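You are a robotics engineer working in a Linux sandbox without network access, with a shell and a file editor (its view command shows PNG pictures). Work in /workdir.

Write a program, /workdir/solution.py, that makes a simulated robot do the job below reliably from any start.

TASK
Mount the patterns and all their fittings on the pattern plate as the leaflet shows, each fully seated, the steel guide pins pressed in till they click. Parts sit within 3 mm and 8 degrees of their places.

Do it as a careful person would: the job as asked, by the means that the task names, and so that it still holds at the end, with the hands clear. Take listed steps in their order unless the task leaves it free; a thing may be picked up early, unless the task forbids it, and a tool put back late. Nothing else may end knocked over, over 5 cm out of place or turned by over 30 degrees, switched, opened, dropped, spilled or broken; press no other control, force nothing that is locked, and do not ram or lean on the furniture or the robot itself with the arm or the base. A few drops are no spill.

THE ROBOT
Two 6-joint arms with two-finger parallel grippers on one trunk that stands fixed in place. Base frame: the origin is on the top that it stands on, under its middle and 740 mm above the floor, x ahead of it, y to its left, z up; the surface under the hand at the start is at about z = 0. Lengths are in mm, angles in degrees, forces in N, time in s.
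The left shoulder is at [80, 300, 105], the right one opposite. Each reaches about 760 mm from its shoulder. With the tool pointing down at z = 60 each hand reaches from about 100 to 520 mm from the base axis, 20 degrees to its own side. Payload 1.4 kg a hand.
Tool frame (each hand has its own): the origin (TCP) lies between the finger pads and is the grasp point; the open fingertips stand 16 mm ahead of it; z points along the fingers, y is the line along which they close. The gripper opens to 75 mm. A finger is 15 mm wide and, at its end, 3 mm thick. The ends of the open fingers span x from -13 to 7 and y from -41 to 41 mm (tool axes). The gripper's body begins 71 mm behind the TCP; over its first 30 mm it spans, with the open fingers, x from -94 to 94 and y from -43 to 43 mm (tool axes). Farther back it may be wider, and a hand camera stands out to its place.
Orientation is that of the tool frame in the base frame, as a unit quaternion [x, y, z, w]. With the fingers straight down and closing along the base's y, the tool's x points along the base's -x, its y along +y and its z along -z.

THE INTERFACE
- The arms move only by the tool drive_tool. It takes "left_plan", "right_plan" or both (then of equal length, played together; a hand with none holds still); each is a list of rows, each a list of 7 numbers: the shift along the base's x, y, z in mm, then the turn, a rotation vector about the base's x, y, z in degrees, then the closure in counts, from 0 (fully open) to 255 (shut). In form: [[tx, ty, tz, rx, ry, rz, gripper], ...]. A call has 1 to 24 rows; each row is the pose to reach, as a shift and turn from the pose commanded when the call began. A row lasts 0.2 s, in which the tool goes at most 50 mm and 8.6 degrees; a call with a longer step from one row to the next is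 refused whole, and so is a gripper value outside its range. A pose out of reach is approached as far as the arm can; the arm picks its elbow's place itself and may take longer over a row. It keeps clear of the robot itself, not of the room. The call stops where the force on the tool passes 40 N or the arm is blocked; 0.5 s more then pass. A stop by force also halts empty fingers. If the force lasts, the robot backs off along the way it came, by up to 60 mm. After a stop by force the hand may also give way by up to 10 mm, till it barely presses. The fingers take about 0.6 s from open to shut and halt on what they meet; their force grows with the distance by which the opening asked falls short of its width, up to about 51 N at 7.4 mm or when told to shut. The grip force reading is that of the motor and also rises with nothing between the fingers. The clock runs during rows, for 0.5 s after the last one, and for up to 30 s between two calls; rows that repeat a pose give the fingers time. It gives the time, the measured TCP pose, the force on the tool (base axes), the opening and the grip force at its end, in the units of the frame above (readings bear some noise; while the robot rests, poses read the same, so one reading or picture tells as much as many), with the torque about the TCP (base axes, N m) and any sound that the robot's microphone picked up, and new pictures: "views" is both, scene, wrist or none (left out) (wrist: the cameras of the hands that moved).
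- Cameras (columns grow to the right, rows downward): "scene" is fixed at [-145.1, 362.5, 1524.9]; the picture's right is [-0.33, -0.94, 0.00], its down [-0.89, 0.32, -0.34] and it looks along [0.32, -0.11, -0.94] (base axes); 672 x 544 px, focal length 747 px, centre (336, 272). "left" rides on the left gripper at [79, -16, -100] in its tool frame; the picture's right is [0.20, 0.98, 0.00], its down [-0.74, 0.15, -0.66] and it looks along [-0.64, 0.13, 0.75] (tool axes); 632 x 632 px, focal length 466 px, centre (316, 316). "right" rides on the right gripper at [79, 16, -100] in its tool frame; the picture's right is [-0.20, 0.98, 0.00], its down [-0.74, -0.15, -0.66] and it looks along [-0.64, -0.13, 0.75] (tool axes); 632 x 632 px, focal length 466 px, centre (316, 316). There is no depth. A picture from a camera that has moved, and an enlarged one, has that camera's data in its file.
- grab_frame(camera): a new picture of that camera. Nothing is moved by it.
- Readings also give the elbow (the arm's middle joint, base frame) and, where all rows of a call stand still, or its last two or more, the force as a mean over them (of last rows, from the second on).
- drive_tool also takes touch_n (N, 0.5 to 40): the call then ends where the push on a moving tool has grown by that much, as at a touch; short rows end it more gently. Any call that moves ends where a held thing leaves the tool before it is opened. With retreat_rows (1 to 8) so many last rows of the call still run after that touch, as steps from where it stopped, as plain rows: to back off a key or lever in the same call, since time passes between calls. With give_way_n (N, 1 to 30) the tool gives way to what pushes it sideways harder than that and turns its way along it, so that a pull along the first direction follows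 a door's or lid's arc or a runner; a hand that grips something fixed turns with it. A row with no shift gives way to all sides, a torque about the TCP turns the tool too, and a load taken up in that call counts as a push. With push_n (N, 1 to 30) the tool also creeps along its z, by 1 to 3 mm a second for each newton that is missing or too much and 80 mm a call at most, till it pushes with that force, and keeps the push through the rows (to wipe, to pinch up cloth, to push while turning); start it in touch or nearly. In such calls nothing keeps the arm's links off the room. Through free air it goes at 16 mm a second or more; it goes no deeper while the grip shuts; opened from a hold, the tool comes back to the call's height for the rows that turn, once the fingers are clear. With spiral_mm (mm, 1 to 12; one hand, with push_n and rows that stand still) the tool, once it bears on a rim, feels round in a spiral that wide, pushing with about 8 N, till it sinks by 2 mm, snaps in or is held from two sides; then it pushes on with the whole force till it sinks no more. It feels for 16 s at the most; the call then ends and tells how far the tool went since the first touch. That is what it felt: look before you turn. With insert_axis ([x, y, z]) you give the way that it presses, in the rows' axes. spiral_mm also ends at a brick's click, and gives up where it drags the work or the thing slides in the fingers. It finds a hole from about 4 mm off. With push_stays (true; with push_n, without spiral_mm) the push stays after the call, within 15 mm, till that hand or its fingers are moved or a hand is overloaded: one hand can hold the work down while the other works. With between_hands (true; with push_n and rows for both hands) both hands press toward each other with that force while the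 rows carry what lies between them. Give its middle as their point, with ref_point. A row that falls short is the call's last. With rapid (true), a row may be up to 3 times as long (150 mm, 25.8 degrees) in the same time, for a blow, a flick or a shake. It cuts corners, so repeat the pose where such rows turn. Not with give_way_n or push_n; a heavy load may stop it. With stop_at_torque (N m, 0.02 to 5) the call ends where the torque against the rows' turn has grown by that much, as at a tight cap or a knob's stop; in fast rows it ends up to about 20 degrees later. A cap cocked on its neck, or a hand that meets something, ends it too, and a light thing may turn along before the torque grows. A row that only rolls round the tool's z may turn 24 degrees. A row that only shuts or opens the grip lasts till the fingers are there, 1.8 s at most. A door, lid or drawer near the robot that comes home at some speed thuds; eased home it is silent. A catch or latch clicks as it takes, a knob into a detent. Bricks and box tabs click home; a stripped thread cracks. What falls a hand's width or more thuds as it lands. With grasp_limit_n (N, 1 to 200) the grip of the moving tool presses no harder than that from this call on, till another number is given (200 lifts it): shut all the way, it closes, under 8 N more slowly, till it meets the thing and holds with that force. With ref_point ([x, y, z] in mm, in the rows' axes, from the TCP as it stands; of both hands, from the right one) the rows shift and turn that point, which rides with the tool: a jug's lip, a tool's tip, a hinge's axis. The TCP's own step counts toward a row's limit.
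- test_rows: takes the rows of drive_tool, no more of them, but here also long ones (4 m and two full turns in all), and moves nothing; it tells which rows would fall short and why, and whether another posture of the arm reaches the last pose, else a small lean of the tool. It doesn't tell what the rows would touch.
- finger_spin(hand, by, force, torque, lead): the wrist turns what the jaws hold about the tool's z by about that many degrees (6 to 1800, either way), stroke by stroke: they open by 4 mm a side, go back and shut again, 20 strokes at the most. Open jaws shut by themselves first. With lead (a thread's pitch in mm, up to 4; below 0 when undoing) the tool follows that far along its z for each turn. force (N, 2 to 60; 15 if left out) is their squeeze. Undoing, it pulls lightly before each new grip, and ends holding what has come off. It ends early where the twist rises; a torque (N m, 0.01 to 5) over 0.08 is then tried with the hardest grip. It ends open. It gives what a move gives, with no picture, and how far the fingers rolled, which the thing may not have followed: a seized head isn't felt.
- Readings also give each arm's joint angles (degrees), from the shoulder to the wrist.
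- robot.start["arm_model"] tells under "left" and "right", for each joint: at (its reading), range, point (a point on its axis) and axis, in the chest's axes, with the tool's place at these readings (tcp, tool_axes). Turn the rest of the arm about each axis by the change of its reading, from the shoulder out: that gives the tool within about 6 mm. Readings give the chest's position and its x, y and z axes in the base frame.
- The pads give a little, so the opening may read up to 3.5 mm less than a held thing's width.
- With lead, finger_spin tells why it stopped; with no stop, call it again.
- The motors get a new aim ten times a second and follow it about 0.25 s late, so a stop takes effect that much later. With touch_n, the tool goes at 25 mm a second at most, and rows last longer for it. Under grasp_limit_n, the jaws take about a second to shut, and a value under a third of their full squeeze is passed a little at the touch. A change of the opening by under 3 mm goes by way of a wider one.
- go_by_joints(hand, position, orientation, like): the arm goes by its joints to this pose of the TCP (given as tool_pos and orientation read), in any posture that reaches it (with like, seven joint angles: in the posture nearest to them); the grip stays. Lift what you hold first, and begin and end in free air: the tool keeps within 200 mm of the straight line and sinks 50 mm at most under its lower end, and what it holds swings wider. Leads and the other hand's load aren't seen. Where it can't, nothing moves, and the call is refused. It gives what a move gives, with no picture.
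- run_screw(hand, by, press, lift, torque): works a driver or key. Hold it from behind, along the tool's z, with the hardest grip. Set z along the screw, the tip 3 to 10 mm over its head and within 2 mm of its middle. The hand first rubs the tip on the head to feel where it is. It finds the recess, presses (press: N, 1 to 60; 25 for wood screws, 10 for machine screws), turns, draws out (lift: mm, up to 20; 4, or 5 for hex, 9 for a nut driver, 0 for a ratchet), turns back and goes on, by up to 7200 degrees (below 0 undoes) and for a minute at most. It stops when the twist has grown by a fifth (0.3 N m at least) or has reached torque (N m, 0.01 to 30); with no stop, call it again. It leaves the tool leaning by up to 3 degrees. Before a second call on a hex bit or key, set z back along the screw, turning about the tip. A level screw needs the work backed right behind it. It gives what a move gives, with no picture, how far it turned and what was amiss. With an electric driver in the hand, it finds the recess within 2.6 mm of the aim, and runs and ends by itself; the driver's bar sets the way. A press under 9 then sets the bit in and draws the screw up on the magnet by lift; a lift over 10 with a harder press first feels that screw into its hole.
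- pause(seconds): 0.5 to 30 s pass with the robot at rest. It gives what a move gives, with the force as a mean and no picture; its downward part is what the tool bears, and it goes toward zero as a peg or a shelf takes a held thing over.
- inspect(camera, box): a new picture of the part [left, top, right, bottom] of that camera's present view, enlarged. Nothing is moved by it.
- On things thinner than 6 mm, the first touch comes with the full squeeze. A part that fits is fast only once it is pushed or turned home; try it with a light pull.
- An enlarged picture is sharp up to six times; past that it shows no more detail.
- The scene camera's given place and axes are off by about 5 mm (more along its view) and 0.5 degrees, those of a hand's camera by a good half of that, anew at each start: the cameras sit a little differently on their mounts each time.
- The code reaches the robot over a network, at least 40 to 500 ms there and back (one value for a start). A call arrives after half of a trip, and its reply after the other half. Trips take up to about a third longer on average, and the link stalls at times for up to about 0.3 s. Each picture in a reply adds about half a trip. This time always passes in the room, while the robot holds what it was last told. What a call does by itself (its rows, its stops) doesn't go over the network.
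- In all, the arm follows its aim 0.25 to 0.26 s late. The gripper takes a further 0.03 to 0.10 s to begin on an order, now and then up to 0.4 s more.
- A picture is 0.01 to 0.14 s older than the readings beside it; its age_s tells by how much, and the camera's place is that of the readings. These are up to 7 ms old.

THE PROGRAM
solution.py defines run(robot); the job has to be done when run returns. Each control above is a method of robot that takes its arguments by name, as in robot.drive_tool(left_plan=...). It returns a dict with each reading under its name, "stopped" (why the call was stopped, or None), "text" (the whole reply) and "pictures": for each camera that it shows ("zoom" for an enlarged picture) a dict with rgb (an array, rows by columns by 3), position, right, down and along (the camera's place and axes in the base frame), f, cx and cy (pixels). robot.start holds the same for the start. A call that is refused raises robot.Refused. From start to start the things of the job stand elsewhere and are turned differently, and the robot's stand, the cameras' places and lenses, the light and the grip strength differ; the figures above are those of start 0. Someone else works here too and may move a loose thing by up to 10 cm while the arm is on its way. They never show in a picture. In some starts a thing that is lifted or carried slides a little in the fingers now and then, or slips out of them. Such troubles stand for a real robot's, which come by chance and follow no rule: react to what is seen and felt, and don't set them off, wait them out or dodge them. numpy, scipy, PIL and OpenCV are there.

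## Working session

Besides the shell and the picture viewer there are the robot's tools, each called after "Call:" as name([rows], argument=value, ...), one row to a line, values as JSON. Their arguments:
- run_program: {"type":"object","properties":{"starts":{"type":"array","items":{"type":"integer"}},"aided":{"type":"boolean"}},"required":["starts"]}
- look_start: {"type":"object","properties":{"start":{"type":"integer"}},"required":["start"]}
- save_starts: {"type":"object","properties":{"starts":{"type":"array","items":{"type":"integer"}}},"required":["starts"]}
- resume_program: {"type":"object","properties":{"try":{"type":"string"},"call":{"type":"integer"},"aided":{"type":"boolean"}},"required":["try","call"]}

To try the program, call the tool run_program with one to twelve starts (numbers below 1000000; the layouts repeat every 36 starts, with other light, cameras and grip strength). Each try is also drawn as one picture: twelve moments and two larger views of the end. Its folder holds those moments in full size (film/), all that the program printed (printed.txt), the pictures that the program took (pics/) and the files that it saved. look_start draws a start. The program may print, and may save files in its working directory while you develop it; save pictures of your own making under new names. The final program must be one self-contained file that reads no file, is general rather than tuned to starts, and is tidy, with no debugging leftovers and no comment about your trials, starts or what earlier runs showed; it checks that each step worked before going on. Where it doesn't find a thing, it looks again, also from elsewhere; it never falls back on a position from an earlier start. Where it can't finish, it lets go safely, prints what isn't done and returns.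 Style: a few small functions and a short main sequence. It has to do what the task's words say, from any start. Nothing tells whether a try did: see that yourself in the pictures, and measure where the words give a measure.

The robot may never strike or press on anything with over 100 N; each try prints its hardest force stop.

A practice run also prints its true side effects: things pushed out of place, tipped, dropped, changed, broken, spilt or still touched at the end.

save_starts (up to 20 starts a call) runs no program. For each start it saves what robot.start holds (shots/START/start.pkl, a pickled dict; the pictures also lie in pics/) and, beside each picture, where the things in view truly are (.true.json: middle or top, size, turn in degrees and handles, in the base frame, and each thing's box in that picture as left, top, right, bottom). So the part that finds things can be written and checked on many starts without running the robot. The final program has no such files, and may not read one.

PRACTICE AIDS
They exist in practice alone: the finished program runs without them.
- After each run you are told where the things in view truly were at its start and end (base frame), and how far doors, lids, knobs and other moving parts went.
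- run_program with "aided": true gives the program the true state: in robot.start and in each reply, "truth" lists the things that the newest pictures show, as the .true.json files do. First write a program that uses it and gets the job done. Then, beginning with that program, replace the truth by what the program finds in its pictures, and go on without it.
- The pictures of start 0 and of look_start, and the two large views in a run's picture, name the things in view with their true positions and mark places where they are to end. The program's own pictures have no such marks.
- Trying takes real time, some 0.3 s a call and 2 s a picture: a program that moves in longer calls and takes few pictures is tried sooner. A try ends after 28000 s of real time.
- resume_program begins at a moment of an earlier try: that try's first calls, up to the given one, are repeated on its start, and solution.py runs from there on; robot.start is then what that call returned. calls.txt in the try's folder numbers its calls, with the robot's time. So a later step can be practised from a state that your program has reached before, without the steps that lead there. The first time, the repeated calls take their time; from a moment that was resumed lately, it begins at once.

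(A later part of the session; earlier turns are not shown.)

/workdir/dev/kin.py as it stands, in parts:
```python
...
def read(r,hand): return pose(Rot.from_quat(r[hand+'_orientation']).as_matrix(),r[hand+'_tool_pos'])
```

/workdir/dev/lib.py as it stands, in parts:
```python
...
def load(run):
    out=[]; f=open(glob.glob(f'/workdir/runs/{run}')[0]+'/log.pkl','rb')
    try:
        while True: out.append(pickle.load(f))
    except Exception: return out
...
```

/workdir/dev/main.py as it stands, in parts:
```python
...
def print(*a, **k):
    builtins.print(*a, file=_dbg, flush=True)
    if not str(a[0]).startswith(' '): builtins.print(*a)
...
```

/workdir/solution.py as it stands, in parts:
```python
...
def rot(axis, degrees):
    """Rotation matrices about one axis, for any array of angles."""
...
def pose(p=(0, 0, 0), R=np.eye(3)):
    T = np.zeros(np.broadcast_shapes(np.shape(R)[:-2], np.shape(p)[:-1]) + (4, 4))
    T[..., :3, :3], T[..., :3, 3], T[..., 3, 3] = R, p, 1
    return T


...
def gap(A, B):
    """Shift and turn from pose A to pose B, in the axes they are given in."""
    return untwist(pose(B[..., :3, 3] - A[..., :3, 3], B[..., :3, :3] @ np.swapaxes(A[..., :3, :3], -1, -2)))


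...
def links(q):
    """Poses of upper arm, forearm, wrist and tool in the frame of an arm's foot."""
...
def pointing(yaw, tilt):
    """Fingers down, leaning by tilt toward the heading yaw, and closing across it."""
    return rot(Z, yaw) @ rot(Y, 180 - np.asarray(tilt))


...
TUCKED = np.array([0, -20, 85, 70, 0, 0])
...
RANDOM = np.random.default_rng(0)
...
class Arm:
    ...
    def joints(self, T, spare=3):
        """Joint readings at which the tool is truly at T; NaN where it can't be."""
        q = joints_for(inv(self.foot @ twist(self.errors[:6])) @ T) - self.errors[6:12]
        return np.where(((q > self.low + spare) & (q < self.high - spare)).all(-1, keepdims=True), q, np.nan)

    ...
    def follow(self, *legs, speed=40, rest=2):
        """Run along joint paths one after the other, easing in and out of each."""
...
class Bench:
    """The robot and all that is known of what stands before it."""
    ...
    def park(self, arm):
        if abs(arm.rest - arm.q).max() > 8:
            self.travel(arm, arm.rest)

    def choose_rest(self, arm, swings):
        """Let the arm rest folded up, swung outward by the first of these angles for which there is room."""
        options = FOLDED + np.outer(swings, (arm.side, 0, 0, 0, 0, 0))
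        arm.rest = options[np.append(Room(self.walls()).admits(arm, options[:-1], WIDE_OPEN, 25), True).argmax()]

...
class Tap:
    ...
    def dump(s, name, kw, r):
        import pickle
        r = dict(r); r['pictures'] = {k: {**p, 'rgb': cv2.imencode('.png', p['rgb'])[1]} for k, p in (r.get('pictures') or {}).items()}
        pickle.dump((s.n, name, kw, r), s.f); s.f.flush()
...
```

```bash
cd /workdir; cat dev/run1.py dev/tap.py dev/main.py dev/lib.py dev/ed.py dev/d.sh dev/fits.py dev/pics.py; ls -la runs/032_start*/; du -sh runs
```

```text
def run(robot):
    b, k0 = begin(robot)
    for again in range(2):
        for k, (kind, holder, goal) in enumerate(seats(b)):
            if not filled(b, kind, goal):
                if not any(a.held for a in b.arms): snapshot(b, k)
                if k >= LAST: return
                fit_part(b, kind, holder, goal)
                if not filled(b, kind, goal) and STOP: return finish(b)
        finish(b)
        snapshot(b, 19)
        inspect_work(b)
        lacking = WANTED - Counter(thing.kind for thing in b.mounted)
        if not lacking: break
    finish(b)
    import time
    print("DONE", dict(lacking), "cpu", round(time.process_time()))
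LAST, STOP = 19, True


class Tap:
    """dev only: logs calls and replies"""
    def __init__(s, robot):
        s.r = robot; s.start = robot.start; s.Refused = robot.Refused; s.n = 0; s.last = robot.start
        s.f = open('log.pkl', 'wb'); s.dump('start', {}, robot.start)
    def dump(s, name, kw, r):
        import pickle
        r = dict(r); r['pictures'] = {k: {**p, 'rgb': cv2.imencode('.png', p['rgb'])[1]} for k, p in (r.get('pictures') or {}).items()}
        pickle.dump((s.n, name, kw, r), s.f); s.f.flush()
    def __getattr__(s, name):
        def call(**kw):
            s.n += 1
            r = getattr(s.r, name)(**kw); s.dump(name, kw, r)
            if r.get('stopped'): print('   [stopped]', s.n, r['stopped'])
            return r
        return call

RESUME = None
def snapshot(b, k):
    import pickle
    r = b.robot; b.robot = None
    for a in b.arms: a.robot = None; a.reply = {x: y for x, y in a.reply.items() if x != 'pictures'}
    import io
    class P(pickle.Pickler):
        def reducer_override(s, o):
            return NotImplemented
        def persistent_id(s, o):
            return o.__name__ if isinstance(o, type) and o.__name__ in ('Bench', 'Arm', 'Thing', 'Sighting') else None
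    import copyreg
    def plain(o): return dict(o.__dict__)
    T = list(dict.fromkeys(b.things + b.mounted))
    d = dict(k=k, arms=[{x: y for x, y in a.__dict__.items() if x not in ('lens', 'held', 'robot')} for a in b.arms], things=[plain(t) for t in T],
             mounted=[T.index(t) for t in b.mounted], table=b.table, leaflet=plain(b.leaflet), lens=[{**a.lens, 'rgb': a.lens['rgb'].shape} for a in b.arms])
    pickle.dump(d, open(f'snap_{r.n}.pkl', 'wb'))
    b.robot = r
    for a in b.arms: a.robot = r
def restore(robot, d):
    b = Bench.__new__(Bench); b.robot = robot; b.arms = []
    for x, lens in zip(d['arms'], d['lens']):
        a = Arm.__new__(Arm); a.__dict__.update(x); a.robot = robot; a.held = None; a.taken = np.eye(4); a.proof = 0; a.lens = {**lens, 'rgb': np.zeros(lens['rgb'], np.uint8)}; b.arms.append(a)
    b.things = [Thing(**t) for t in d['things']]; b.mounted = [b.things[i] for i in d['mounted']]; b.plate = b.mounted[0]
    b.table, b.leaflet, b.unseen, b.sightings = d['table'], Thing(**d['leaflet']), [], []
    b.last_seen = {}
    return b
def begin(robot):
    import pickle, base64, time
    np.set_printoptions(precision=1, suppress=True, linewidth=200)
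    robot = Tap(robot)
    if RESUME:
        d = pickle.loads(base64.b64decode(RESUME[1])); robot.n = RESUME[0]
        return restore(robot, d), d['k']
    b = Bench(robot); survey(b); print('survey', robot.n, round(time.process_time()), b.missing(), [(t.kind, round(float(t.score), 2)) for t in b.loose() if t.score < .7])
    return b, 0
import builtins
_dbg = open('dbg.txt', 'w')
def print(*a, **k):
    builtins.print(*a, file=_dbg, flush=True)
    if not str(a[0]).startswith(' '): builtins.print(*a)
_fit, _fits = fit, open('fits.pkl', 'wb')
def fit(view, things, sigma, reach, axes=None, others=()):
    import pickle, sys
    found = _fit(view, things, sigma, reach, axes, others)
    who = sys._getframe(1).f_code.co_name
    if who == 'best_fit': return found
    if hasattr(view, 'arm') and who not in ('sight_plate', '<listcomp>', 'confirm'):
        T = list(dict.fromkeys(list(things) + list(others)))
        pickle.dump(dict(n=view.arm.robot.n, who=who, camera=view.camera, open=cv2.imencode('.png', view.open)[1], all=[(t.kind, t.pose, t.floor) for t in T],
                         things=[T.index(t) for t in things], others=[T.index(t) for t in others], sigma=sigma, reach=reach, axes=axes, move=found.move, share=found.share), _fits); _fits.flush()
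    return found
_best = best_fit
def best_fit(view, thing, starts, sigma, reach, axes=None, others=()):
    import pickle, sys
    found = _best(view, thing, starts, sigma, reach, axes, others)
    if hasattr(view, 'arm'):
        T = list(dict.fromkeys([thing] + list(others)))
        pickle.dump(dict(n=view.arm.robot.n, who=sys._getframe(1).f_code.co_name, camera=view.camera, open=cv2.imencode('.png', view.open)[1], all=[(t.kind, t.pose, t.floor) for t in T],
                         things=[0], others=[T.index(t) for t in others], sigma=sigma, reach=reach, axes=axes, move=found.move, share=found.share), _fits); _fits.flush()
    return found
import glob,pickle,sys,time,os,json
for f in sorted(glob.glob('/workdir/src/*.py')): exec(compile(open(f).read(),f,'exec'))
np.set_printoptions(precision=2,suppress=True,linewidth=200)
def cam_of(p):
    U,_,V=np.linalg.svd(np.array([p['right'],p['down'],p['along']]).T); return pose(p['position'],U@V)
def show(view,things=(),gamma=.7,col=(0,255,255),s=1):
    im=(255*(view.rgb/255).clip(0,1)**gamma).astype(np.uint8); im[view.open==0]//=2
    im=cv2.resize(im,None,fx=s,fy=s,interpolation=cv2.INTER_CUBIC)
    for t in things:
        e=(plate_edges if t.kind=='plate' else part_edges)(view,t)
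        for q in view.project(apply(t.pose,e.points)):
            if abs(q).max()<3000: cv2.circle(im,(int(((q[0]+.5)*s-.5)*8),int(((q[1]+.5)*s-.5)*8)),6,col,-1,cv2.LINE_AA,3)
    return im
def sheet(ims,cols=3,out='/workdir/v/a.png',scale=1):
    ims=[cv2.resize(i,None,fx=scale,fy=scale,interpolation=cv2.INTER_AREA) for i in ims]
    h=max(i.shape[0] for i in ims); w=max(i.shape[1] for i in ims)
    ims=[np.pad(i,((0,h-i.shape[0]),(0,w-i.shape[1]),(0,0))) for i in ims]; ims+=[ims[0]*0]*(-len(ims)%cols)
    cv2.imwrite(out,np.vstack([np.hstack(ims[i:i+cols]) for i in range(0,len(ims),cols)])[...,::-1])
def load(run):
    out=[]; f=open(glob.glob(f'/workdir/runs/{run}')[0]+'/log.pkl','rb')
    try:
        while True: out.append(pickle.load(f))
    except Exception: return out
def pic(p): return {**p,'rgb':cv2.imdecode(p['rgb'],cv2.IMREAD_COLOR)} if p['rgb'].ndim<3 else p
class Fake:
    Refused=Exception
    def __init__(s,L): s.start=dict(L[0][3]); s.start['pictures']={k:pic(p) for k,p in s.start['pictures'].items()}
def views_of(L,b,errors=True):
    """yield (n, view) for hand pictures, replaying the readings"""
    for n,name,kw,rep in L[1:]:
        if 'left_tool_pos' in rep:
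            for a in b.arms: a.note(rep)
        if name=='grab_frame' and kw['camera']!='scene':
            a=b.arms[kw['camera']=='right']; p=pic(rep['pictures'][kw['camera']])
            class R: grab_frame=staticmethod(lambda camera:{'pictures':{camera:p}})
            a.robot=R; v=b.look(a); v.n=n; yield v
def scene_of(L,k=-1):
    p=pic([r['pictures']['scene'] for _,_,_,r in L if 'scene' in r['pictures']][k]); return View(p,cam_of(p))
def survey_of(run):
    L=load(run); b=Bench(Fake(L)); e,P=pickle.load(open(f'/workdir/runs/{run}/cal.pkl','rb'))
    for a,x in zip(b.arms,e): a.errors=x
    b.plate=Thing('plate',P); return b,list(views_of(L,b))
def truth_of(s):
    out={}
    for f in glob.glob(f'/workdir/shots/{s}/pics/*.true.json'):
        for t in json.load(open(f))['things']: out[t['name'],tuple(t['centre'])]=t
    return list(out.values())
def fits_of(run):
    L={n:rep for n,_,_,rep in load(run)}; f=open(glob.glob(f'/workdir/runs/{run}')[0]+'/fits.pkl','rb')
    while True:
        try: d=pickle.load(f)
        except Exception: return
        n=d['n']
        while not L[n]['pictures']: n-=1
        d['view']=View(pic(next(iter(L[n]['pictures'].values()))),d['camera']); d['view'].open=cv2.imdecode(d['open'],0)
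        T=[Thing(*t) for t in d['all']]; d['things']=[T[i] for i in d['things']]; d['others']=[T[i] for i in d['others']]
        yield d
def overlay(d,move=None,s=1,zoom=None):
    move=d['move'] if move is None else move; v=d['view']; T=[replace(t,pose=move@t.pose) for t in d['things']]
    im=show(v,T,s=s)
    if zoom:
        c=v.project(d['axes'][None,:3,3] if d['axes'] is not None else T[0].middle[None])[0].clip(zoom,632-zoom).astype(int)
        im=im[(c[1]-zoom)*s:(c[1]+zoom)*s,(c[0]-zoom)*s:(c[0]+zoom)*s].copy()
    cv2.putText(im,f"{d['n']} {d['who']} {d['share']:.2f}",(3,16),0,.6,(255,255,0),2); return im
def bench_of(path):
    g=dict(globals()); src=open('/workdir/dev/main.py').read(); exec(src[src.index('def restore'):src.index('def begin')],g)
    return g['restore'](None,pickle.load(open('/workdir/runs/'+path,'rb')))
def view_file(b,arm,path):
    p=json.load(open(path+'.json')); p['rgb']=cv2.imread(path+'.png')[...,::-1]
    class R: grab_frame=staticmethod(lambda camera:{'pictures':{camera:p}})
    arm.robot=R; return b.look(arm)
def sub(f,a,b):
    f='/workdir/src/'+f; s=open(f).read(); assert s.count(a)==1,(f,a,s.count(a)); open(f,'w').write(s.replace(a,b))
def cut(f,a,b,new):
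    f='/workdir/src/'+f; s=open(f).read(); i=s.index(a); j=s.index(b,i+1) if b else len(s); open(f,'w').write(s[:i]+new+s[j:])
#!/bin/bash
# d.sh [run]  short debug log
r=${1:-$(ls -d /workdir/runs/* | tail -1)}; [ -d $r ] || r=/workdir/runs/$r
grep -v 'settle\|    held\|    plate' $r/dbg.txt | cut -c1-175
exec(open('/workdir/dev/lib.py').read())
# fits.py RUN "[calls]" [scale] [zoom]
ns=eval(sys.argv[2]); sc=float(sys.argv[3]) if len(sys.argv)>3 else .75; zoom=int(sys.argv[4]) if len(sys.argv)>4 else None
ims=[overlay(d,s=2 if sc>1 else 1,zoom=zoom) for d in fits_of(sys.argv[1]) if d['n'] in ns]
sc=sc/2 if sc>1 else sc
sheet(ims,max(1,min(len(ims),int(1500//(ims[0].shape[1]*sc)))),scale=sc)
exec(open('/workdir/dev/lib.py').read())
run=sys.argv[1]; ns=eval(sys.argv[2]); sc=float(sys.argv[3]) if len(sys.argv)>3 else .5
crop=eval(sys.argv[4]) if len(sys.argv)>4 else (0,0,672,544)
ims=[]
for n,name,kw,rep in load(run):
    if n in ns:
        for k,p in rep['pictures'].items():
            im=(255*(pic(p)['rgb']/255)**.75).astype(np.uint8)[crop[1]:crop[3],crop[0]:crop[2]]
            im=cv2.resize(im,None,fx=sc,fy=sc,interpolation=cv2.INTER_AREA); cv2.putText(im,f'{n} {k}',(3,14),0,.5,(0,255,255),1); ims.append(im)
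sheet(ims,max(1,min(len(ims),1500//ims[0].shape[1])))
runs/032_start1/:
total 1500
drwxr-xr-x  2 agent agent    4096 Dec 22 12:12 .
drwxr-xr-x 54 agent agent    4096 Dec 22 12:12 ..
-rw-r--r--  1 agent agent    6602 Jan  1  1970 calls.txt
-rw-r--r--  1 agent agent    4285 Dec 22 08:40 dbg.txt
-rw-r--r--  1 agent agent 1140171 Jan  1  1970 film.png
-rw-r--r--  1 agent agent  225954 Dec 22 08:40 fits.pkl
-rw-r--r--  1 agent agent    1481 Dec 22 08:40 printed.txt
-rw-r--r--  1 agent agent   11885 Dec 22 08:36 snap_153.pkl
-rw-r--r--  1 agent agent   12705 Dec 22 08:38 snap_238.pkl
-rw-r--r--  1 agent agent   12705 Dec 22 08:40 snap_284.pkl
-rw-r--r--  1 agent agent   86780 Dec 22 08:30 solution.py

runs/032_start10/:
total 2844
drwxr-xr-x  2 agent agent    4096 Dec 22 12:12 .
drwxr-xr-x 54 agent agent    4096 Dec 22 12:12 ..
-rw-r--r--  1 agent agent   16352 Jan  1  1970 calls.txt
-rw-r--r--  1 agent agent   21918 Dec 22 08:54 dbg.txt
-rw-r--r--  1 agent agent 1152475 Jan  1  1970 film.png
-rw-r--r--  1 agent agent 1385960 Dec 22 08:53 fits.pkl
-rw-r--r--  1 agent agent     599 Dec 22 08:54 printed.txt
-rw-r--r--  1 agent agent   12393 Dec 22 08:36 snap_171.pkl
-rw-r--r--  1 agent agent   12410 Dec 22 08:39 snap_234.pkl
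-rw-r--r--  1 agent agent   12429 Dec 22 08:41 snap_302.pkl
-rw-r--r--  1 agent agent   12454 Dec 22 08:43 snap_372.pkl
-rw-r--r--  1 agent agent   12474 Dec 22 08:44 snap_401.pkl
-rw-r--r--  1 agent agent   12484 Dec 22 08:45 snap_432.pkl
-rw-r--r--  1 agent agent   12503 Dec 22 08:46 snap_462.pkl
-rw-r--r--  1 agent agent   12519 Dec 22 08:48 snap_525.pkl
-rw-r--r--  1 agent agent   12540 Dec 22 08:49 snap_554.pkl
-rw-r--r--  1 agent agent   12555 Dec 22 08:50 snap_585.pkl
-rw-r--r--  1 agent agent   12582 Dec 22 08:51 snap_615.pkl
-rw-r--r--  1 agent agent   12608 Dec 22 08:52 snap_646.pkl
-rw-r--r--  1 agent agent   12921 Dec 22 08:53 snap_677.pkl
-rw-r--r--  1 agent agent   12074 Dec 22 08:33 snap_98.pkl
-rw-r--r--  1 agent agent   86780 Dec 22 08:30 solution.py

runs/032_start2/:
total 3560
drwxr-xr-x  2 agent agent    4096 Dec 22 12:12 .
drwxr-xr-x 54 agent agent    4096 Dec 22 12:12 ..
-rw-r--r--  1 agent agent   17252 Jan  1  1970 calls.txt
-rw-r--r--  1 agent agent   25052 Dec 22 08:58 dbg.txt
-rw-r--r--  1 agent agent 1228062 Jan  1  1970 film.png
-rw-r--r--  1 agent agent 1940366 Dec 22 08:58 fits.pkl
-rw-r--r--  1 agent agent     137 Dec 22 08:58 printed.txt
-rw-r--r--  1 agent agent   12383 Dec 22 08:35 snap_131.pkl
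-rw-r--r--  1 agent agent   12410 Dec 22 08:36 snap_160.pkl
-rw-r--r--  1 agent agent   12932 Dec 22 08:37 snap_192.pkl
-rw-r--r--  1 agent agent   12939 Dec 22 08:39 snap_231.pkl
-rw-r--r--  1 agent agent   12970 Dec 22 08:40 snap_261.pkl
-rw-r--r--  1 agent agent   12985 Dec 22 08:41 snap_299.pkl
-rw-r--r--  1 agent agent   12999 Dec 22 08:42 snap_330.pkl
-rw-r--r--  1 agent agent   13029 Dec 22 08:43 snap_362.pkl
-rw-r--r--  1 agent agent   13048 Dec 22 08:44 snap_390.pkl
-rw-r--r--  1 agent agent   13063 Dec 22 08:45 snap_422.pkl
-rw-r--r--  1 agent agent   13082 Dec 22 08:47 snap_480.pkl
-rw-r--r--  1 agent agent   13111 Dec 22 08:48 snap_509.pkl
-rw-r--r--  1 agent agent   13119 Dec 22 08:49 snap_538.pkl
-rw-r--r--  1 agent agent   13133 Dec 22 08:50 snap_568.pkl
-rw-r--r--  1 agent agent   13156 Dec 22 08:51 snap_597.pkl
-rw-r--r--  1 agent agent   13177 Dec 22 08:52 snap_625.pkl
-rw-r--r--  1 agent agent   13192 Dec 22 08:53 snap_655.pkl
-rw-r--r--  1 agent agent   13201 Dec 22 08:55 snap_690.pkl
-rw-r--r--  1 agent agent   13238 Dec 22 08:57 snap_729.pkl
-rw-r--r--  1 agent agent   12085 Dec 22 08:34 snap_98.pkl
-rw-r--r--  1 agent agent   86780 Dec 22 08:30 solution.py

runs/032_start3/:
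total 1692
drwxr-xr-x  2 agent agent    4096 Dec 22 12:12 .
drwxr-xr-x 54 agent agent    4096 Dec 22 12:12 ..
-rw-r--r--  1 agent agent   13256 Jan  1  1970 calls.txt
-rw-r--r--  1 agent agent    6167 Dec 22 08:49 dbg.txt
-rw-r--r--  1 agent agent 1150458 Jan  1  1970 film.png
-rw-r--r--  1 agent agent  359144 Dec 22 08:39 fits.pkl
-rw-r--r--  1 agent agent     446 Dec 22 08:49 printed.txt
-rw-r--r--  1 agent agent   12401 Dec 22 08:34 snap_129.pkl
-rw-r--r--  1 agent agent   12423 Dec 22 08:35 snap_160.pkl
-rw-r--r--  1 agent agent   12725 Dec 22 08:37 snap_194.pkl
-rw-r--r--  1 agent agent   12745 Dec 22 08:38 snap_226.pkl
-rw-r--r--  1 agent agent   12762 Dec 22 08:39 snap_259.pkl
-rw-r--r--  1 agent agent   12079 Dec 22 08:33 snap_99.pkl
-rw-r--r--  1 agent agent   86780 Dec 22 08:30 solution.py

runs/032_start4/:
total 3780
drwxr-xr-x  2 agent agent    4096 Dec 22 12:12 .
drwxr-xr-x 54 agent agent    4096 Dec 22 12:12 ..
-rw-r--r--  1 agent agent   22322 Jan  1  1970 calls.txt
-rw-r--r--  1 agent agent   32316 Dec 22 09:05 dbg.txt
-rw-r--r--  1 agent agent 1213545 Jan  1  1970 film.png
-rw-r--r--  1 agent agent 2167174 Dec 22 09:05 fits.pkl
-rw-r--r--  1 agent agent     322 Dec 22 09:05 printed.txt
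-rw-r--r--  1 agent agent   12072 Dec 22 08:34 snap_103.pkl
-rw-r--r--  1 agent agent   12392 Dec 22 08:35 snap_133.pkl
-rw-r--r--  1 agent agent   12414 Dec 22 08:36 snap_175.pkl
-rw-r--r--  1 agent agent   12721 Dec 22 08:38 snap_208.pkl
-rw-r--r--  1 agent agent   12735 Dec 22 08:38 snap_240.pkl
-rw-r--r--  1 agent agent   12761 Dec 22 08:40 snap_285.pkl
-rw-r--r--  1 agent agent   12786 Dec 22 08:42 snap_325.pkl
-rw-r--r--  1 agent agent   12800 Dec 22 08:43 snap_355.pkl
-rw-r--r--  1 agent agent   12824 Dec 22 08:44 snap_415.pkl
-rw-r--r--  1 agent agent   12843 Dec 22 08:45 snap_444.pkl
-rw-r--r--  1 agent agent   12868 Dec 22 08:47 snap_512.pkl
-rw-r--r--  1 agent agent   12883 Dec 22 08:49 snap_571.pkl
-rw-r--r--  1 agent agent   12911 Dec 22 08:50 snap_600.pkl
-rw-r--r--  1 agent agent   12913 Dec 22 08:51 snap_630.pkl
-rw-r--r--  1 agent agent   12934 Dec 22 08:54 snap_718.pkl
-rw-r--r--  1 agent agent   12957 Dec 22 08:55 snap_749.pkl
-rw-r--r--  1 agent agent   12978 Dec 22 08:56 snap_777.pkl
-rw-r--r--  1 agent agent   12989 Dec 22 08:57 snap_808.pkl
-rw-r--r--  1 agent agent   13088 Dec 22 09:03 snap_907.pkl
-rw-r--r--  1 agent agent   13105 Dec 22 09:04 snap_947.pkl
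-rw-r--r--  1 agent agent   86780 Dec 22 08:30 solution.py

runs/032_start5/:
total 3948
drwxr-xr-x  2 agent agent    4096 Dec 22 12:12 .
drwxr-xr-x 54 agent agent    4096 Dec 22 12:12 ..
-rw-r--r--  1 agent agent   21014 Jan  1  1970 calls.txt
-rw-r--r--  1 agent agent   31032 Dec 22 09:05 dbg.txt
-rw-r--r--  1 agent agent 1323563 Jan  1  1970 film.png
-rw-r--r--  1 agent agent 2230789 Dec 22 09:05 fits.pkl
-rw-r--r--  1 agent agent     158 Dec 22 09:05 printed.txt
-rw-r--r--  1 agent agent   12074 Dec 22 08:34 snap_103.pkl
-rw-r--r--  1 agent agent   12391 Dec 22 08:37 snap_173.pkl
-rw-r--r--  1 agent agent   12412 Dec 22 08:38 snap_202.pkl
-rw-r--r--  1 agent agent   12433 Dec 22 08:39 snap_232.pkl
-rw-r--r--  1 agent agent   12452 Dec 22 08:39 snap_261.pkl
-rw-r--r--  1 agent agent   12465 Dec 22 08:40 snap_290.pkl
-rw-r--r--  1 agent agent   12488 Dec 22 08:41 snap_321.pkl
-rw-r--r--  1 agent agent   12509 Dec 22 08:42 snap_350.pkl
-rw-r--r--  1 agent agent   12526 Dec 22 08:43 snap_381.pkl
-rw-r--r--  1 agent agent   12541 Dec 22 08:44 snap_409.pkl
-rw-r--r--  1 agent agent   12865 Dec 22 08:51 snap_547.pkl
-rw-r--r--  1 agent agent   12884 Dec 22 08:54 snap_618.pkl
-rw-r--r--  1 agent agent   12907 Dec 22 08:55 snap_648.pkl
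-rw-r--r--  1 agent agent   12909 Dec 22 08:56 snap_676.pkl
-rw-r--r--  1 agent agent   12926 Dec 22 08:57 snap_705.pkl
-rw-r--r--  1 agent agent   12960 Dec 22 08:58 snap_736.pkl
-rw-r--r--  1 agent agent   12972 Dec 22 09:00 snap_766.pkl
-rw-r--r--  1 agent agent   12995 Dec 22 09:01 snap_797.pkl
-rw-r--r--  1 agent agent   13003 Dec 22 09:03 snap_831.pkl
-rw-r--r--  1 agent agent   13035 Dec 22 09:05 snap_895.pkl
-rw-r--r--  1 agent agent   86780 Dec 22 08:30 solution.py

runs/032_start6/:
total 33024
drwxr-xr-x  2 agent agent     4096 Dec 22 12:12 .
drwxr-xr-x 54 agent agent     4096 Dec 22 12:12 ..
-rw-r--r--  1 agent agent     4110 Jan  1  1970 calls.txt
-rw-r--r--  1 agent agent     1541 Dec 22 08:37 dbg.txt
-rw-r--r--  1 agent agent  1145190 Jan  1  1970 film.png
-rw-r--r--  1 agent agent    44469 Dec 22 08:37 fits.pkl
-rw-r--r--  1 agent agent 32495694 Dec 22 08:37 log.pkl
-rw-r--r--  1 agent agent      377 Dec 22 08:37 printed.txt
-rw-r--r--  1 agent agent    12073 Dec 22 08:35 snap_127.pkl
-rw-r--r--  1 agent agent    86780 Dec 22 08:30 solution.py

runs/032_start7/:
total 40876
drwxr-xr-x  2 agent agent     4096 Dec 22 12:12 .
drwxr-xr-x 54 agent agent     4096 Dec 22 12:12 ..
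-rw-r--r--  1 agent agent     5778 Jan  1  1970 calls.txt
-rw-r--r--  1 agent agent     3699 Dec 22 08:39 dbg.txt
-rw-r--r--  1 agent agent  1141863 Jan  1  1970 film.png
-rw-r--r--  1 agent agent   214220 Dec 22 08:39 fits.pkl
-rw-r--r--  1 agent agent 40335343 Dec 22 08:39 log.pkl
-rw-r--r--  1 agent agent     1489 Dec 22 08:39 printed.txt
-rw-r--r--  1 agent agent    12081 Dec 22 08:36 snap_151.pkl
-rw-r--r--  1 agent agent    12400 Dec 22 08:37 snap_182.pkl
-rw-r--r--  1 agent agent    12420 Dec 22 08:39 snap_251.pkl
-rw-r--r--  1 agent agent    86780 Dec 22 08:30 solution.py
578M	runs
```

```bash
cd /workdir; cat runs/032_start6/dbg.txt; cat runs/032_start6/printed.txt; python3 - <<'E'
exec(open('/workdir/dev/lib.py').read())
L=load('032_start6')
for n,name,kw,r in L:
    if 'reach' in r.get('text','') or r.get('stopped'):
        print(n,name,r['text'][:900]); print(r['left_joint angles'],r['left_tool_pos']); print()
        if n>150: break
E
```

```text
    new wheel pattern [367.6 156.7  15.5] 0.6 1.0
survey 127 21 Counter() [('core print', 0.5), ('wheel pattern', 0.6)]
  runner bar [205. 196.  11.] up 1.0 left c6.0 w18.0 tilt 30 pad [ 6.  0. 15.] final True [ 339. -180.] call 129
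    take [ 1.9  0.2  0.6  0.2 -0.   0.3] 0.91 [0. 0. 0. 0. 0. 0.]
      settle [-0.5 -0.7  0.9 -0.2 -0.1  0.1]
FAILURE 137 runner bar the arm was stopped short
  runner bar [205. 196.  11.] up 1.0 left c6.0 w18.0 tilt 30 pad [ 6.  0. 15.] final True [ 339. -180.] call 140
    take [ 1.9  0.2  0.5  0.2 -0.   0.3] 0.91 [0. 0. 0. 0. 0. 0.]
      settle [ 1.3 -0.4 -0.1  0.1  0.2  0.1]
FAILURE 148 runner bar the arm was stopped short
  runner bar [205. 196.  11.] up 1.0 left c6.0 w18.0 tilt 30 pad [ 6.  0. 15.] final True [ 339. -180.] call 151
    take [ 2.1  0.3  0.4  0.2 -0.   0.3] 0.91 [0. 0. 0. 0. 0. 0.]
      settle [ 0.9 -0.3  1.2 -0.1  0.1  0.3]
FAILURE 159 runner bar the arm was stopped short
  runner bar [205. 196.  11.] up 1.0 left c6.0 w18.0 tilt 30 pad [ 6.  0. 15.] final True [ 339. -180.] call 162
    take [2.2 0.2 0.4 0.2 0.  0.3] 0.91 [0. 0. 0. 0. 0. 0.]
      settle [-0.4  0.5  1.2 -0.1  0.2 -0.1]
FAILURE 170 runner bar the arm was stopped short
  runner bar [205. 196.  11.] up 1.0 left c6.0 w18.0 tilt 30 pad [ 6.  0. 15.] final True [ 339. -180.] call 173
    take [ 2.   0.3  0.4  0.1 -0.   0.3] 0.91 [0. 0. 0. 0. 0. 0.]
      settle [ 0.9 -0.9  1.6 -0.   0.2  0.1]
FAILURE 181 runner bar the arm was stopped short
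A runner bar could not be mounted: the arm was stopped short.
survey 127 21 Counter() [('core print', 0.5), ('wheel pattern', 0.6)]
FAILURE 137 runner bar the arm was stopped short
FAILURE 148 runner bar the arm was stopped short
FAILURE 159 runner bar the arm was stopped short
FAILURE 170 runner bar the arm was stopped short
FAILURE 181 runner bar the arm was stopped short
A runner bar could not be mounted: the arm was stopped short.
137 drive_tool clock: 359.6
left_tool_pos: [212.5, 198.8, 24.0]
left_orientation: [0.077, 0.963, -0.025, 0.257]
left_wrist_force: [1.8, 0.0, 0.9]
left_wrist_torque: [0.01, 0.03, 0.0]
left_grip_width: 32.3
left_finger_force: 0.2
left_joint angles: [40.5, -36.0, 0.0, 154.0, 35.5, 104.5, 27.9]
left_elbow: [-44.3, 390.1, 317.0]
left hand out of reach, approached as far as the arm can: row 4 (row 4: the arm would meet the robot's body; short by 5.0 mm and 1.0 degrees)
right_tool_pos: [130.3, -491.7, 389.6]
right_orientation: [0.497, 0.71, -0.284, 0.41]
right_wrist_force: [0.1, -0.4, -0.5]
right_wrist_torque: [0.02, -0.02, -0.01]
right_grip_width: 74.9
right_finger_force: 0.1
right_joint angles: [-70.1, -30.2, 0.0, 75.4, 75.0, 89.6, 0.0]
right_elbow: [21.5, -191.2, 332.3]
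left joints allow a turn about the tool's z of: [10.0, -100.0]
chest position: [-0.1, 0.1, 104.9]
chest axes: [[1.0, 0.0, 0.0], [0.0, 1.0,
[40.5, -36.0, 0.0, 154.0, 35.5, 104.5, 27.9] [212.5, 198.8, 24.0]

148 drive_tool clock: 379.6
left_tool_pos: [212.6, 198.5, 25.2]
left_orientation: [0.078, 0.962, -0.03, 0.26]
left_wrist_force: [0.0, -0.6, 1.5]
left_wrist_torque: [0.03, 0.03, 0.01]
left_grip_width: 32.6
left_finger_force: 0.0
left_joint angles: [40.2, -36.6, 0.0, 154.2, 35.4, 104.2, 27.5]
left_elbow: [-46.4, 390.2, 315.4]
left hand out of reach, approached as far as the arm can: row 4 (row 4: the arm would meet the robot's body; short by 5.0 mm and 1.0 degrees)
right_tool_pos: [130.3, -491.7, 389.7]
right_orientation: [0.497, 0.71, -0.284, 0.41]
right_wrist_force: [-0.7, -0.1, 0.8]
right_wrist_torque: [0.0, -0.01, 0.0]
right_grip_width: 74.9
right_finger_force: 0.1
right_joint angles: [-70.1, -30.2, 0.0, 75.4, 75.0, 89.6, 0.0]
right_elbow: [21.5, -191.2, 332.3]
left joints allow a turn about the tool's z of: [10.0, -100.0]
chest position: [-0.1, 0.1, 104.9]
chest axes: [[1.0, 0.0, 0.0], [0.0, 1.0, 0.
[40.2, -36.6, 0.0, 154.2, 35.4, 104.2, 27.5] [212.6, 198.5, 25.2]

159 drive_tool clock: 399.7
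left_tool_pos: [212.0, 200.0, 24.5]
left_orientation: [0.077, 0.963, -0.03, 0.258]
left_wrist_force: [0.5, -0.3, 0.2]
left_wrist_torque: [0.04, 0.07, -0.01]
left_grip_width: 32.3
left_finger_force: 0.1
left_joint angles: [39.8, -37.0, 0.0, 154.4, 35.5, 103.9, 27.2]
left_elbow: [-46.8, 387.3, 314.3]
left hand out of reach, approached as far as the arm can: row 4 (row 4: the arm would meet the robot's body; short by 4.0 mm and 1.0 degrees)
right_tool_pos: [130.2, -491.7, 389.8]
right_orientation: [0.497, 0.71, -0.285, 0.41]
right_wrist_force: [0.0, 0.5, 0.3]
right_wrist_torque: [0.05, -0.06, 0.03]
right_grip_width: 74.9
right_finger_force: 0.1
right_joint angles: [-70.1, -30.2, 0.0, 75.4, 75.0, 89.6, 0.0]
right_elbow: [21.5, -191.2, 332.3]
left joints allow a turn about the tool's z of: [10.0, -100.0]
chest position: [-0.1, 0.1, 104.9]
chest axes: [[1.0, 0.0, 0.0], [0.0, 1.0, 
[39.8, -37.0, 0.0, 154.4, 35.5, 103.9, 27.2] [212.0, 200.0, 24.5]
```

```bash
cd /workdir; cat runs/032_start7/printed.txt; cat runs/032_start7/dbg.txt | cut -c1-170 | tail -32; cat runs/032_start1/printed.txt; tail -12 runs/032_start10/dbg.txt; sed -n '690,720p' runs/032_start10/calls.txt
```

```text
survey 151 22 Counter() [('wheel pattern', 0.66)]
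FAILURE 214 runner bar it is not where it was
FAILURE 255 sprue base it is not where it was
Traceback (most recent call last):
  File "solution.py", line 1786, in run
    fit_part(b, kind, holder, goal)
    ~~~~~~~~^^^^^^^^^^^^^^^^^^^^^^^
  File "solution.py", line 1645, in fit_part
    thing, move = choose(bench, kind, goal)
                  ~~~~~~^^^^^^^^^^^^^^^^^^^
  File "solution.py", line 1626, in choose
    search(bench, *bench.last_seen.popitem())
    ~~~~~~^^^^^^^^^^^^^^^^^^^^^^^^^^^^^^^^^^^
  File "solution.py", line 1162, in search
    identify(bench, list(sweep(bench, arm, places, 2)))
                    ~~~~^^^^^^^^^^^^^^^^^^^^^^^^^^^^^^
  File "solution.py", line 984, in views_from
    bench.travel(arm, q, room)
    ~~~~~~~~~~~~^^^^^^^^^^^^^^
  File "solution.py", line 922, in travel
    arm.follow(find_route(arm, room or self.room(arm, arm.held), goal, load))
               ~~~~~~~~~~^^^^^^^^^^^^^^^^^^^^^^^^^^^^^^^^^^^^^^^^^^^^^^^^^^^
  File "solution.py", line 824, in find_route
    path = blend(corners, np.interp(np.arange(0, lengths[-1], 18), lengths, np.arange(len(corners))))
                                    ~~~~~~~~~^^^^^^^^^^^^^^^^^^^^
ValueError: arange: cannot compute length
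      settle [ 0.8  2.1  0.7  0.5 -0.1 -0.2]
      down 0 [ 0.9  1.3  2.8  0.4 -0.3  0.1] [0.5, -0.7, -0.8]
  runner bar [230. 635.  12.] up 1.0 left c0.3 w18.0 tilt -10 pad [ 6.  0. 13.] final True [370. 408.] call 211
    gone runner bar [229.6 635.   11.5] 0.17
    new runner bar [228.5 625.4  11.5] 0.49 1.0
FAILURE 214 runner bar it is not where it was
  runner bar [228. 625.  12.] up 1.0 left c1.2 w18.0 tilt -10 pad [ 6.  0. 13.] final True [370. 408.] call 216
    take [ 0.4  0.2  2.9 -0.1 -0.4  0.2] 0.65 [ 0.6  0.7  0.   0.   0.  -0.3]
      settle [-1.6 -2.2 -2.7  0.3 -0.6  0.3]
      settle [-0.4 -0.5  0.4  0.1 -0.1  0.1]
      settle [-0.2  0.  -0.5  0.  -0.1 -0. ]
    grip 17.3 18.0 [ 0.7 -0.3  0.7 -0.   0.1  0. ] [-0.1, 0.5, 0.1]
    held [ 0.4  0.9  1.6  1.2 -1.2  0.7] 127 25
    held [ 0.6  0.7  0.7  0.9 -0.4  0.4] 149 3
    plate [ 0.5  1.2 -0.5 -0.   0.6 -0.1] 0.88 153 [0.1 0.1 0.1 0.1 0.1 0.1]
      settle [ 0.4  0.8  2.2  0.2 -0.7  0. ]
    held [ 0.6  0.7  0.7  0.6 -0.4  0.4] 150 1
    plate [-0.3  2.  -0.6 -0.1  0.4  0.1] 0.94 148 [0.1 0.1 0.1 0.1 0.1 0.1]
      settle [ 1.4  0.1 -0.3  0.1  0.  -0. ]
      settle [ 0.1  0.   1.   0.1 -0.1 -0. ]
   peck 239 6 (0, 0) [-0.1 -0.   7.5] [0.  0.6 3. ] [-0.1 -0.1  1.   0.   0.  -0.2] [-1.8, 0.4, 1.0]
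    plate [-0.4  1.6 -0.6 -0.1  0.3 -0. ] 0.88 209 [0.1 0.1 0.1 0.1 0.1 0.1]
   check 245 runner bar [-0.8 -1.3  1.9  1.3 -0.6  0.2] 3.5 130 9
    plate [-0.2  1.2  0.3  0.   0.2  0. ] 0.89 371 [0.1 0.1 0.2 0.1 0.1 0. ]
   check 247 runner bar [-0.  -1.5 -0.2  2.1 -0.7  0.3] 2.5 102 5
    plate [-0.4  1.8  0.1  0.1  0.3  0.3] 0.86 294 [0.1 0.1 0.1 0.1 0.1 0. ]
   check 249 runner bar [-0.1 -1.6  0.3  2.2 -0.2  0.2] 3.0 107 18
    plate [-0.9  2.5 -0.1  0.   0.5  0.2] 0.96 346 [0.1 0.1 0.2 0.1 0.1 0. ]
   check 251 runner bar [-0.1 -1.5 -0.2  0.5 -1.4  0.2] 0.8 99 1
  sprue base [518.  29.  12.] up 1.0 left c1.9 w46.0 tilt 20 pad [ 0.  0. 14.] final True [368. 314.] call 253
    gone sprue base [517.5  29.2  12.5] 0.04
FAILURE 255 sprue base it is not where it was
survey 153 23 Counter({'core print': 1}) [('wheel pattern', 0.59), ('guide pin', 0.55)]
FAILURE 291 sprue base it is not where it was
Traceback (most recent call last):
  File "solution.py", line 1786, in run
    fit_part(b, kind, holder, goal)
    ~~~~~~~~^^^^^^^^^^^^^^^^^^^^^^^
  File "solution.py", line 1645, in fit_part
    thing, move = choose(bench, kind, goal)
                  ~~~~~~^^^^^^^^^^^^^^^^^^^
  File "solution.py", line 1626, in choose
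    search(bench, *bench.last_seen.popitem())
    ~~~~~~^^^^^^^^^^^^^^^^^^^^^^^^^^^^^^^^^^^
  File "solution.py", line 1162, in search
    identify(bench, list(sweep(bench, arm, places, 2)))
                    ~~~~^^^^^^^^^^^^^^^^^^^^^^^^^^^^^^
  File "solution.py", line 984, in views_from
    bench.travel(arm, q, room)
    ~~~~~~~~~~~~^^^^^^^^^^^^^^
  File "solution.py", line 922, in travel
    arm.follow(find_route(arm, room or self.room(arm, arm.held), goal, load))
               ~~~~~~~~~~^^^^^^^^^^^^^^^^^^^^^^^^^^^^^^^^^^^^^^^^^^^^^^^^^^^
  File "solution.py", line 824, in find_route
    path = blend(corners, np.interp(np.arange(0, lengths[-1], 18), lengths, np.arange(len(corners))))
                                    ~~~~~~~~~^^^^^^^^^^^^^^^^^^^^
ValueError: arange: cannot compute length
    new core print [150.7 266.3  15.5] 0.91 1.0
  core print [151. 266.  16.] up 1.0 left c1.6 w22.0 tilt 0 pad [ 3.  2. 19.] final True [294. 144.] call 694
FAILURE 695 core print the arm was stopped short
  core print [151. 266.  16.] up 1.0 left c1.6 w22.0 tilt 0 pad [ 3.  2. 19.] final True [294. 144.] call 697
FAILURE 698 core print the arm was stopped short
  core print [151. 266.  16.] up 1.0 left c1.6 w22.0 tilt 0 pad [ 3.  2. 19.] final True [294. 144.] call 700
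FAILURE 701 core print the arm was stopped short
  core print [151. 266.  16.] up 1.0 left c1.6 w22.0 tilt 0 pad [ 3.  2. 19.] final True [294. 144.] call 703
FAILURE 704 core print the arm was stopped short
  core print [151. 266.  16.] up 1.0 left c1.6 w22.0 tilt 0 pad [ 3.  2. 19.] final True [294. 144.] call 706
FAILURE 707 core print the arm was stopped short
A core print could not be mounted: no hand can take it; the arm was stopped short.
690 1281.4 s grab_frame
691 1283.9 s drive_tool
692 1284.0 s grab_frame
693 1286.3 s drive_tool
694 1286.4 s grab_frame
695 1289.4 s drive_tool
696 1290.4 s drive_tool
697 1291.5 s drive_tool
698 1292.7 s drive_tool
699 1293.7 s drive_tool
700 1294.7 s drive_tool
701 1296.0 s drive_tool
702 1297.0 s drive_tool
703 1298.1 s drive_tool
704 1299.4 s drive_tool
705 1300.4 s drive_tool
706 1301.4 s drive_tool
707 1302.6 s drive_tool
708 1303.7 s drive_tool
709 1304.7 s drive_tool
710 1308.5 s drive_tool
```

View /workdir/runs/032_start10/film.png

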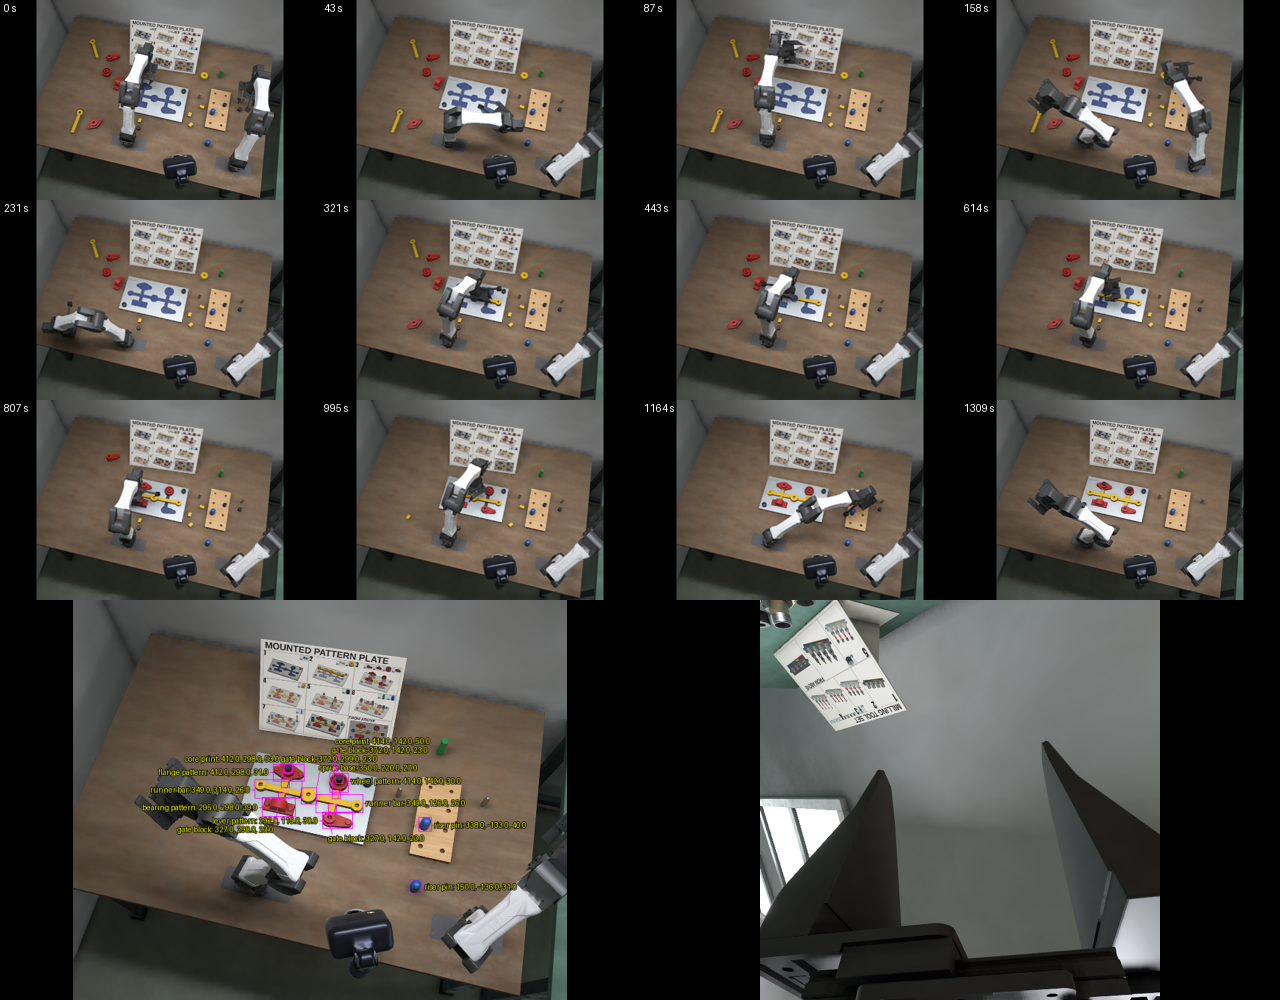

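```bash
cd /workdir; cat > dev/probe.py <<'E'
def run(robot):
    import pickle
    b = Bench(robot); out = []
    for arm in b.arms:
        arm.follow(arm.q + (TUCKED - arm.q) * (0, 0.5, 0.5, 0.5, 0, 0))
    for arm in b.arms:
        b.choose_rest(arm, (70,)); b.park(arm)
    for arm in b.arms:
        arm.follow(np.array([0, -5, 100, 60, 0, 0.]))
        k = 0
        while k < 260:
            r, a, z, yaw, tilt, lean = RANDOM.uniform((60, -130, 10, -100, -50, -12), (330, 130, 120, 100, 55, 12))
            T = pose(arm.foot[:3, 3] + rot(Z, a) @ (r, 0, z), pointing(a + yaw, tilt) @ rot(X, lean))
            q = arm.joints(T, 1)
            if np.isnan(q).any(): continue
            top = q + 0.3 * (TUCKED - q) * (0, 1, 1, 1, 0, 0)
            path = np.vstack([arm.aim + (top - arm.aim) * np.linspace(0, 1, 9)[1:, None], top + (q - top) * np.linspace(0, 1, 17)[1:, None]])
            plan = np.c_[gap(links(arm.aim)[3], links(path)[3]), np.zeros(len(path))]
            try: rep = robot.test_rows(**{arm.name + '_plan': plan.tolist()})
            except robot.Refused as e: print('refused', e); k += 1; continue
            out.append((arm.name, path, rep['text'])); k += 1
            if k < 4: print(q, rep['text'][:600])
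        b.park(arm)
    pickle.dump(out, open('probe.pkl', 'wb'))
E
cat src/*.py dev/probe.py | grep -v '#DBG' > solution.py
```

```text
(no output)
```

Call:
run_program(starts=[6])

```text
start 6: the program ran to its end; ended at 282 s after 528 calls; force stops 0; side effects: none; picture: runs/033_start6/film.png
truly, at the start (base frame, mm): flange pattern middle [168.0, -40.0, 17.0], turned 104.0 degrees; wheel pattern middle [371.0, 162.0, 16.0], turned -19.0 degrees; bearing pattern middle [329.0, 306.0, 25.0], turned 179.0 degrees; lever pattern middle [696.0, 259.0, 16.0], turned -65.0 degrees; sprue base middle [613.0, -355.0, 13.0], turned -138.0 degrees; runner bar middle [211.0, 198.0, 12.0], turned -13.0 degrees; runner bar middle [445.0, 407.0, 12.0], turned -11.0 degrees; gate block middle [353.0, -307.0, 9.0], turned 112.0 degrees; gate block middle [329.0, -363.0, 9.0], turned 78.0 degrees; gate block middle [281.0, -333.0, 9.0], turned -103.0 degrees; core print middle [521.0, -278.0, 16.0], turned -46.0 degrees; core print middle [107.0, -493.0, 16.0], turned 17.0 degrees; core print middle [326.0, -587.0, 16.0], turned 81.0 degrees; riser pin middle [272.0, -606.0, 31.0], turned 144.0 degrees; riser pin middle [599.0, -442.0, 31.0], turned 42.0 degrees; sprue pin middle [551.0, -509.0, 12.0], turned 92.0 degrees
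truly, at the end (base frame, mm): flange pattern middle [168.0, -40.0, 17.0], turned 104.0 degrees; wheel pattern middle [371.0, 162.0, 16.0], turned -19.0 degrees; bearing pattern middle [329.0, 306.0, 25.0], turned 179.0 degrees; lever pattern middle [696.0, 259.0, 16.0], turned -65.0 degrees; sprue base middle [613.0, -355.0, 13.0], turned -138.0 degrees; runner bar middle [445.0, 407.0, 12.0], turned -11.0 degrees; gate block middle [353.0, -307.0, 9.0], turned 112.0 degrees; gate block middle [329.0, -363.0, 9.0], turned 78.0 degrees; gate block middle [518.0, -196.0, 9.0], turned 134.0 degrees; gate block middle [281.0, -333.0, 9.0], turned -103.0 degrees; core print middle [521.0, -278.0, 16.0], turned -46.0 degrees; core print middle [107.0, -493.0, 16.0], turned 17.0 degrees; core print middle [326.0, -587.0, 16.0], turned 81.0 degrees; riser pin middle [272.0, -606.0, 31.0], turned 144.0 degrees; riser pin middle [599.0, -442.0, 31.0], turned 42.0 degrees; sprue pin middle [551.0, -509.0, 12.0], turned 92.0 degrees
[  46.25541372    5.82336892  114.27513304   80.99552795  -31.5730955
 -110.30615304] every row is in reach
[-106.52428338   -1.21499433  116.51998799   57.1633723    40.05953275
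   77.23161612] left hand would fall short: row 7, 8, 9, 10, 11, 12, 13, 14, 15, 16, 17, 18, 19, 20, 21, 22, 23, 24 (row 7: the arm would meet the robot's body; short by 17.0 mm and 5.0 degrees; no clear posture reaches the last pose from here; it does with the tool turned by [-19.0, -19.0, 14.0] degrees about the base axes)
[-12.8168465  -24.00098868 148.21957586  56.71229913  20.68605306
  83.23401337] every row is in reach
[116.13421166 -47.00107795 150.55977045  69.50543693  -5.50754093
  -3.67918137] right hand would fall short: row 10, 11, 12, 13, 14, 15, 16, 17, 18, 19, 20, 21, 22, 23, 24 (row 10: the arm would meet the robot's body; short by 3.0 mm and 0.0 degrees; no clear posture reaches the last pose from here)
[-59.51337436 -15.00238862 139.06435223  81.68813558  28.50874406
 -33.35555999] right hand would fall short: row 23, 24 (row 23: the arm would meet the robot's body; short by 5.0 mm and 1.0 degrees; no clear posture reaches the last pose from here; it does with the tool turned by [11.0, -5.0, -9.0] degrees about the base axes)
[ 69.58210561   9.22215727 111.42219593  72.50491571  21.39736269
  97.71559029] every row is in reach
```

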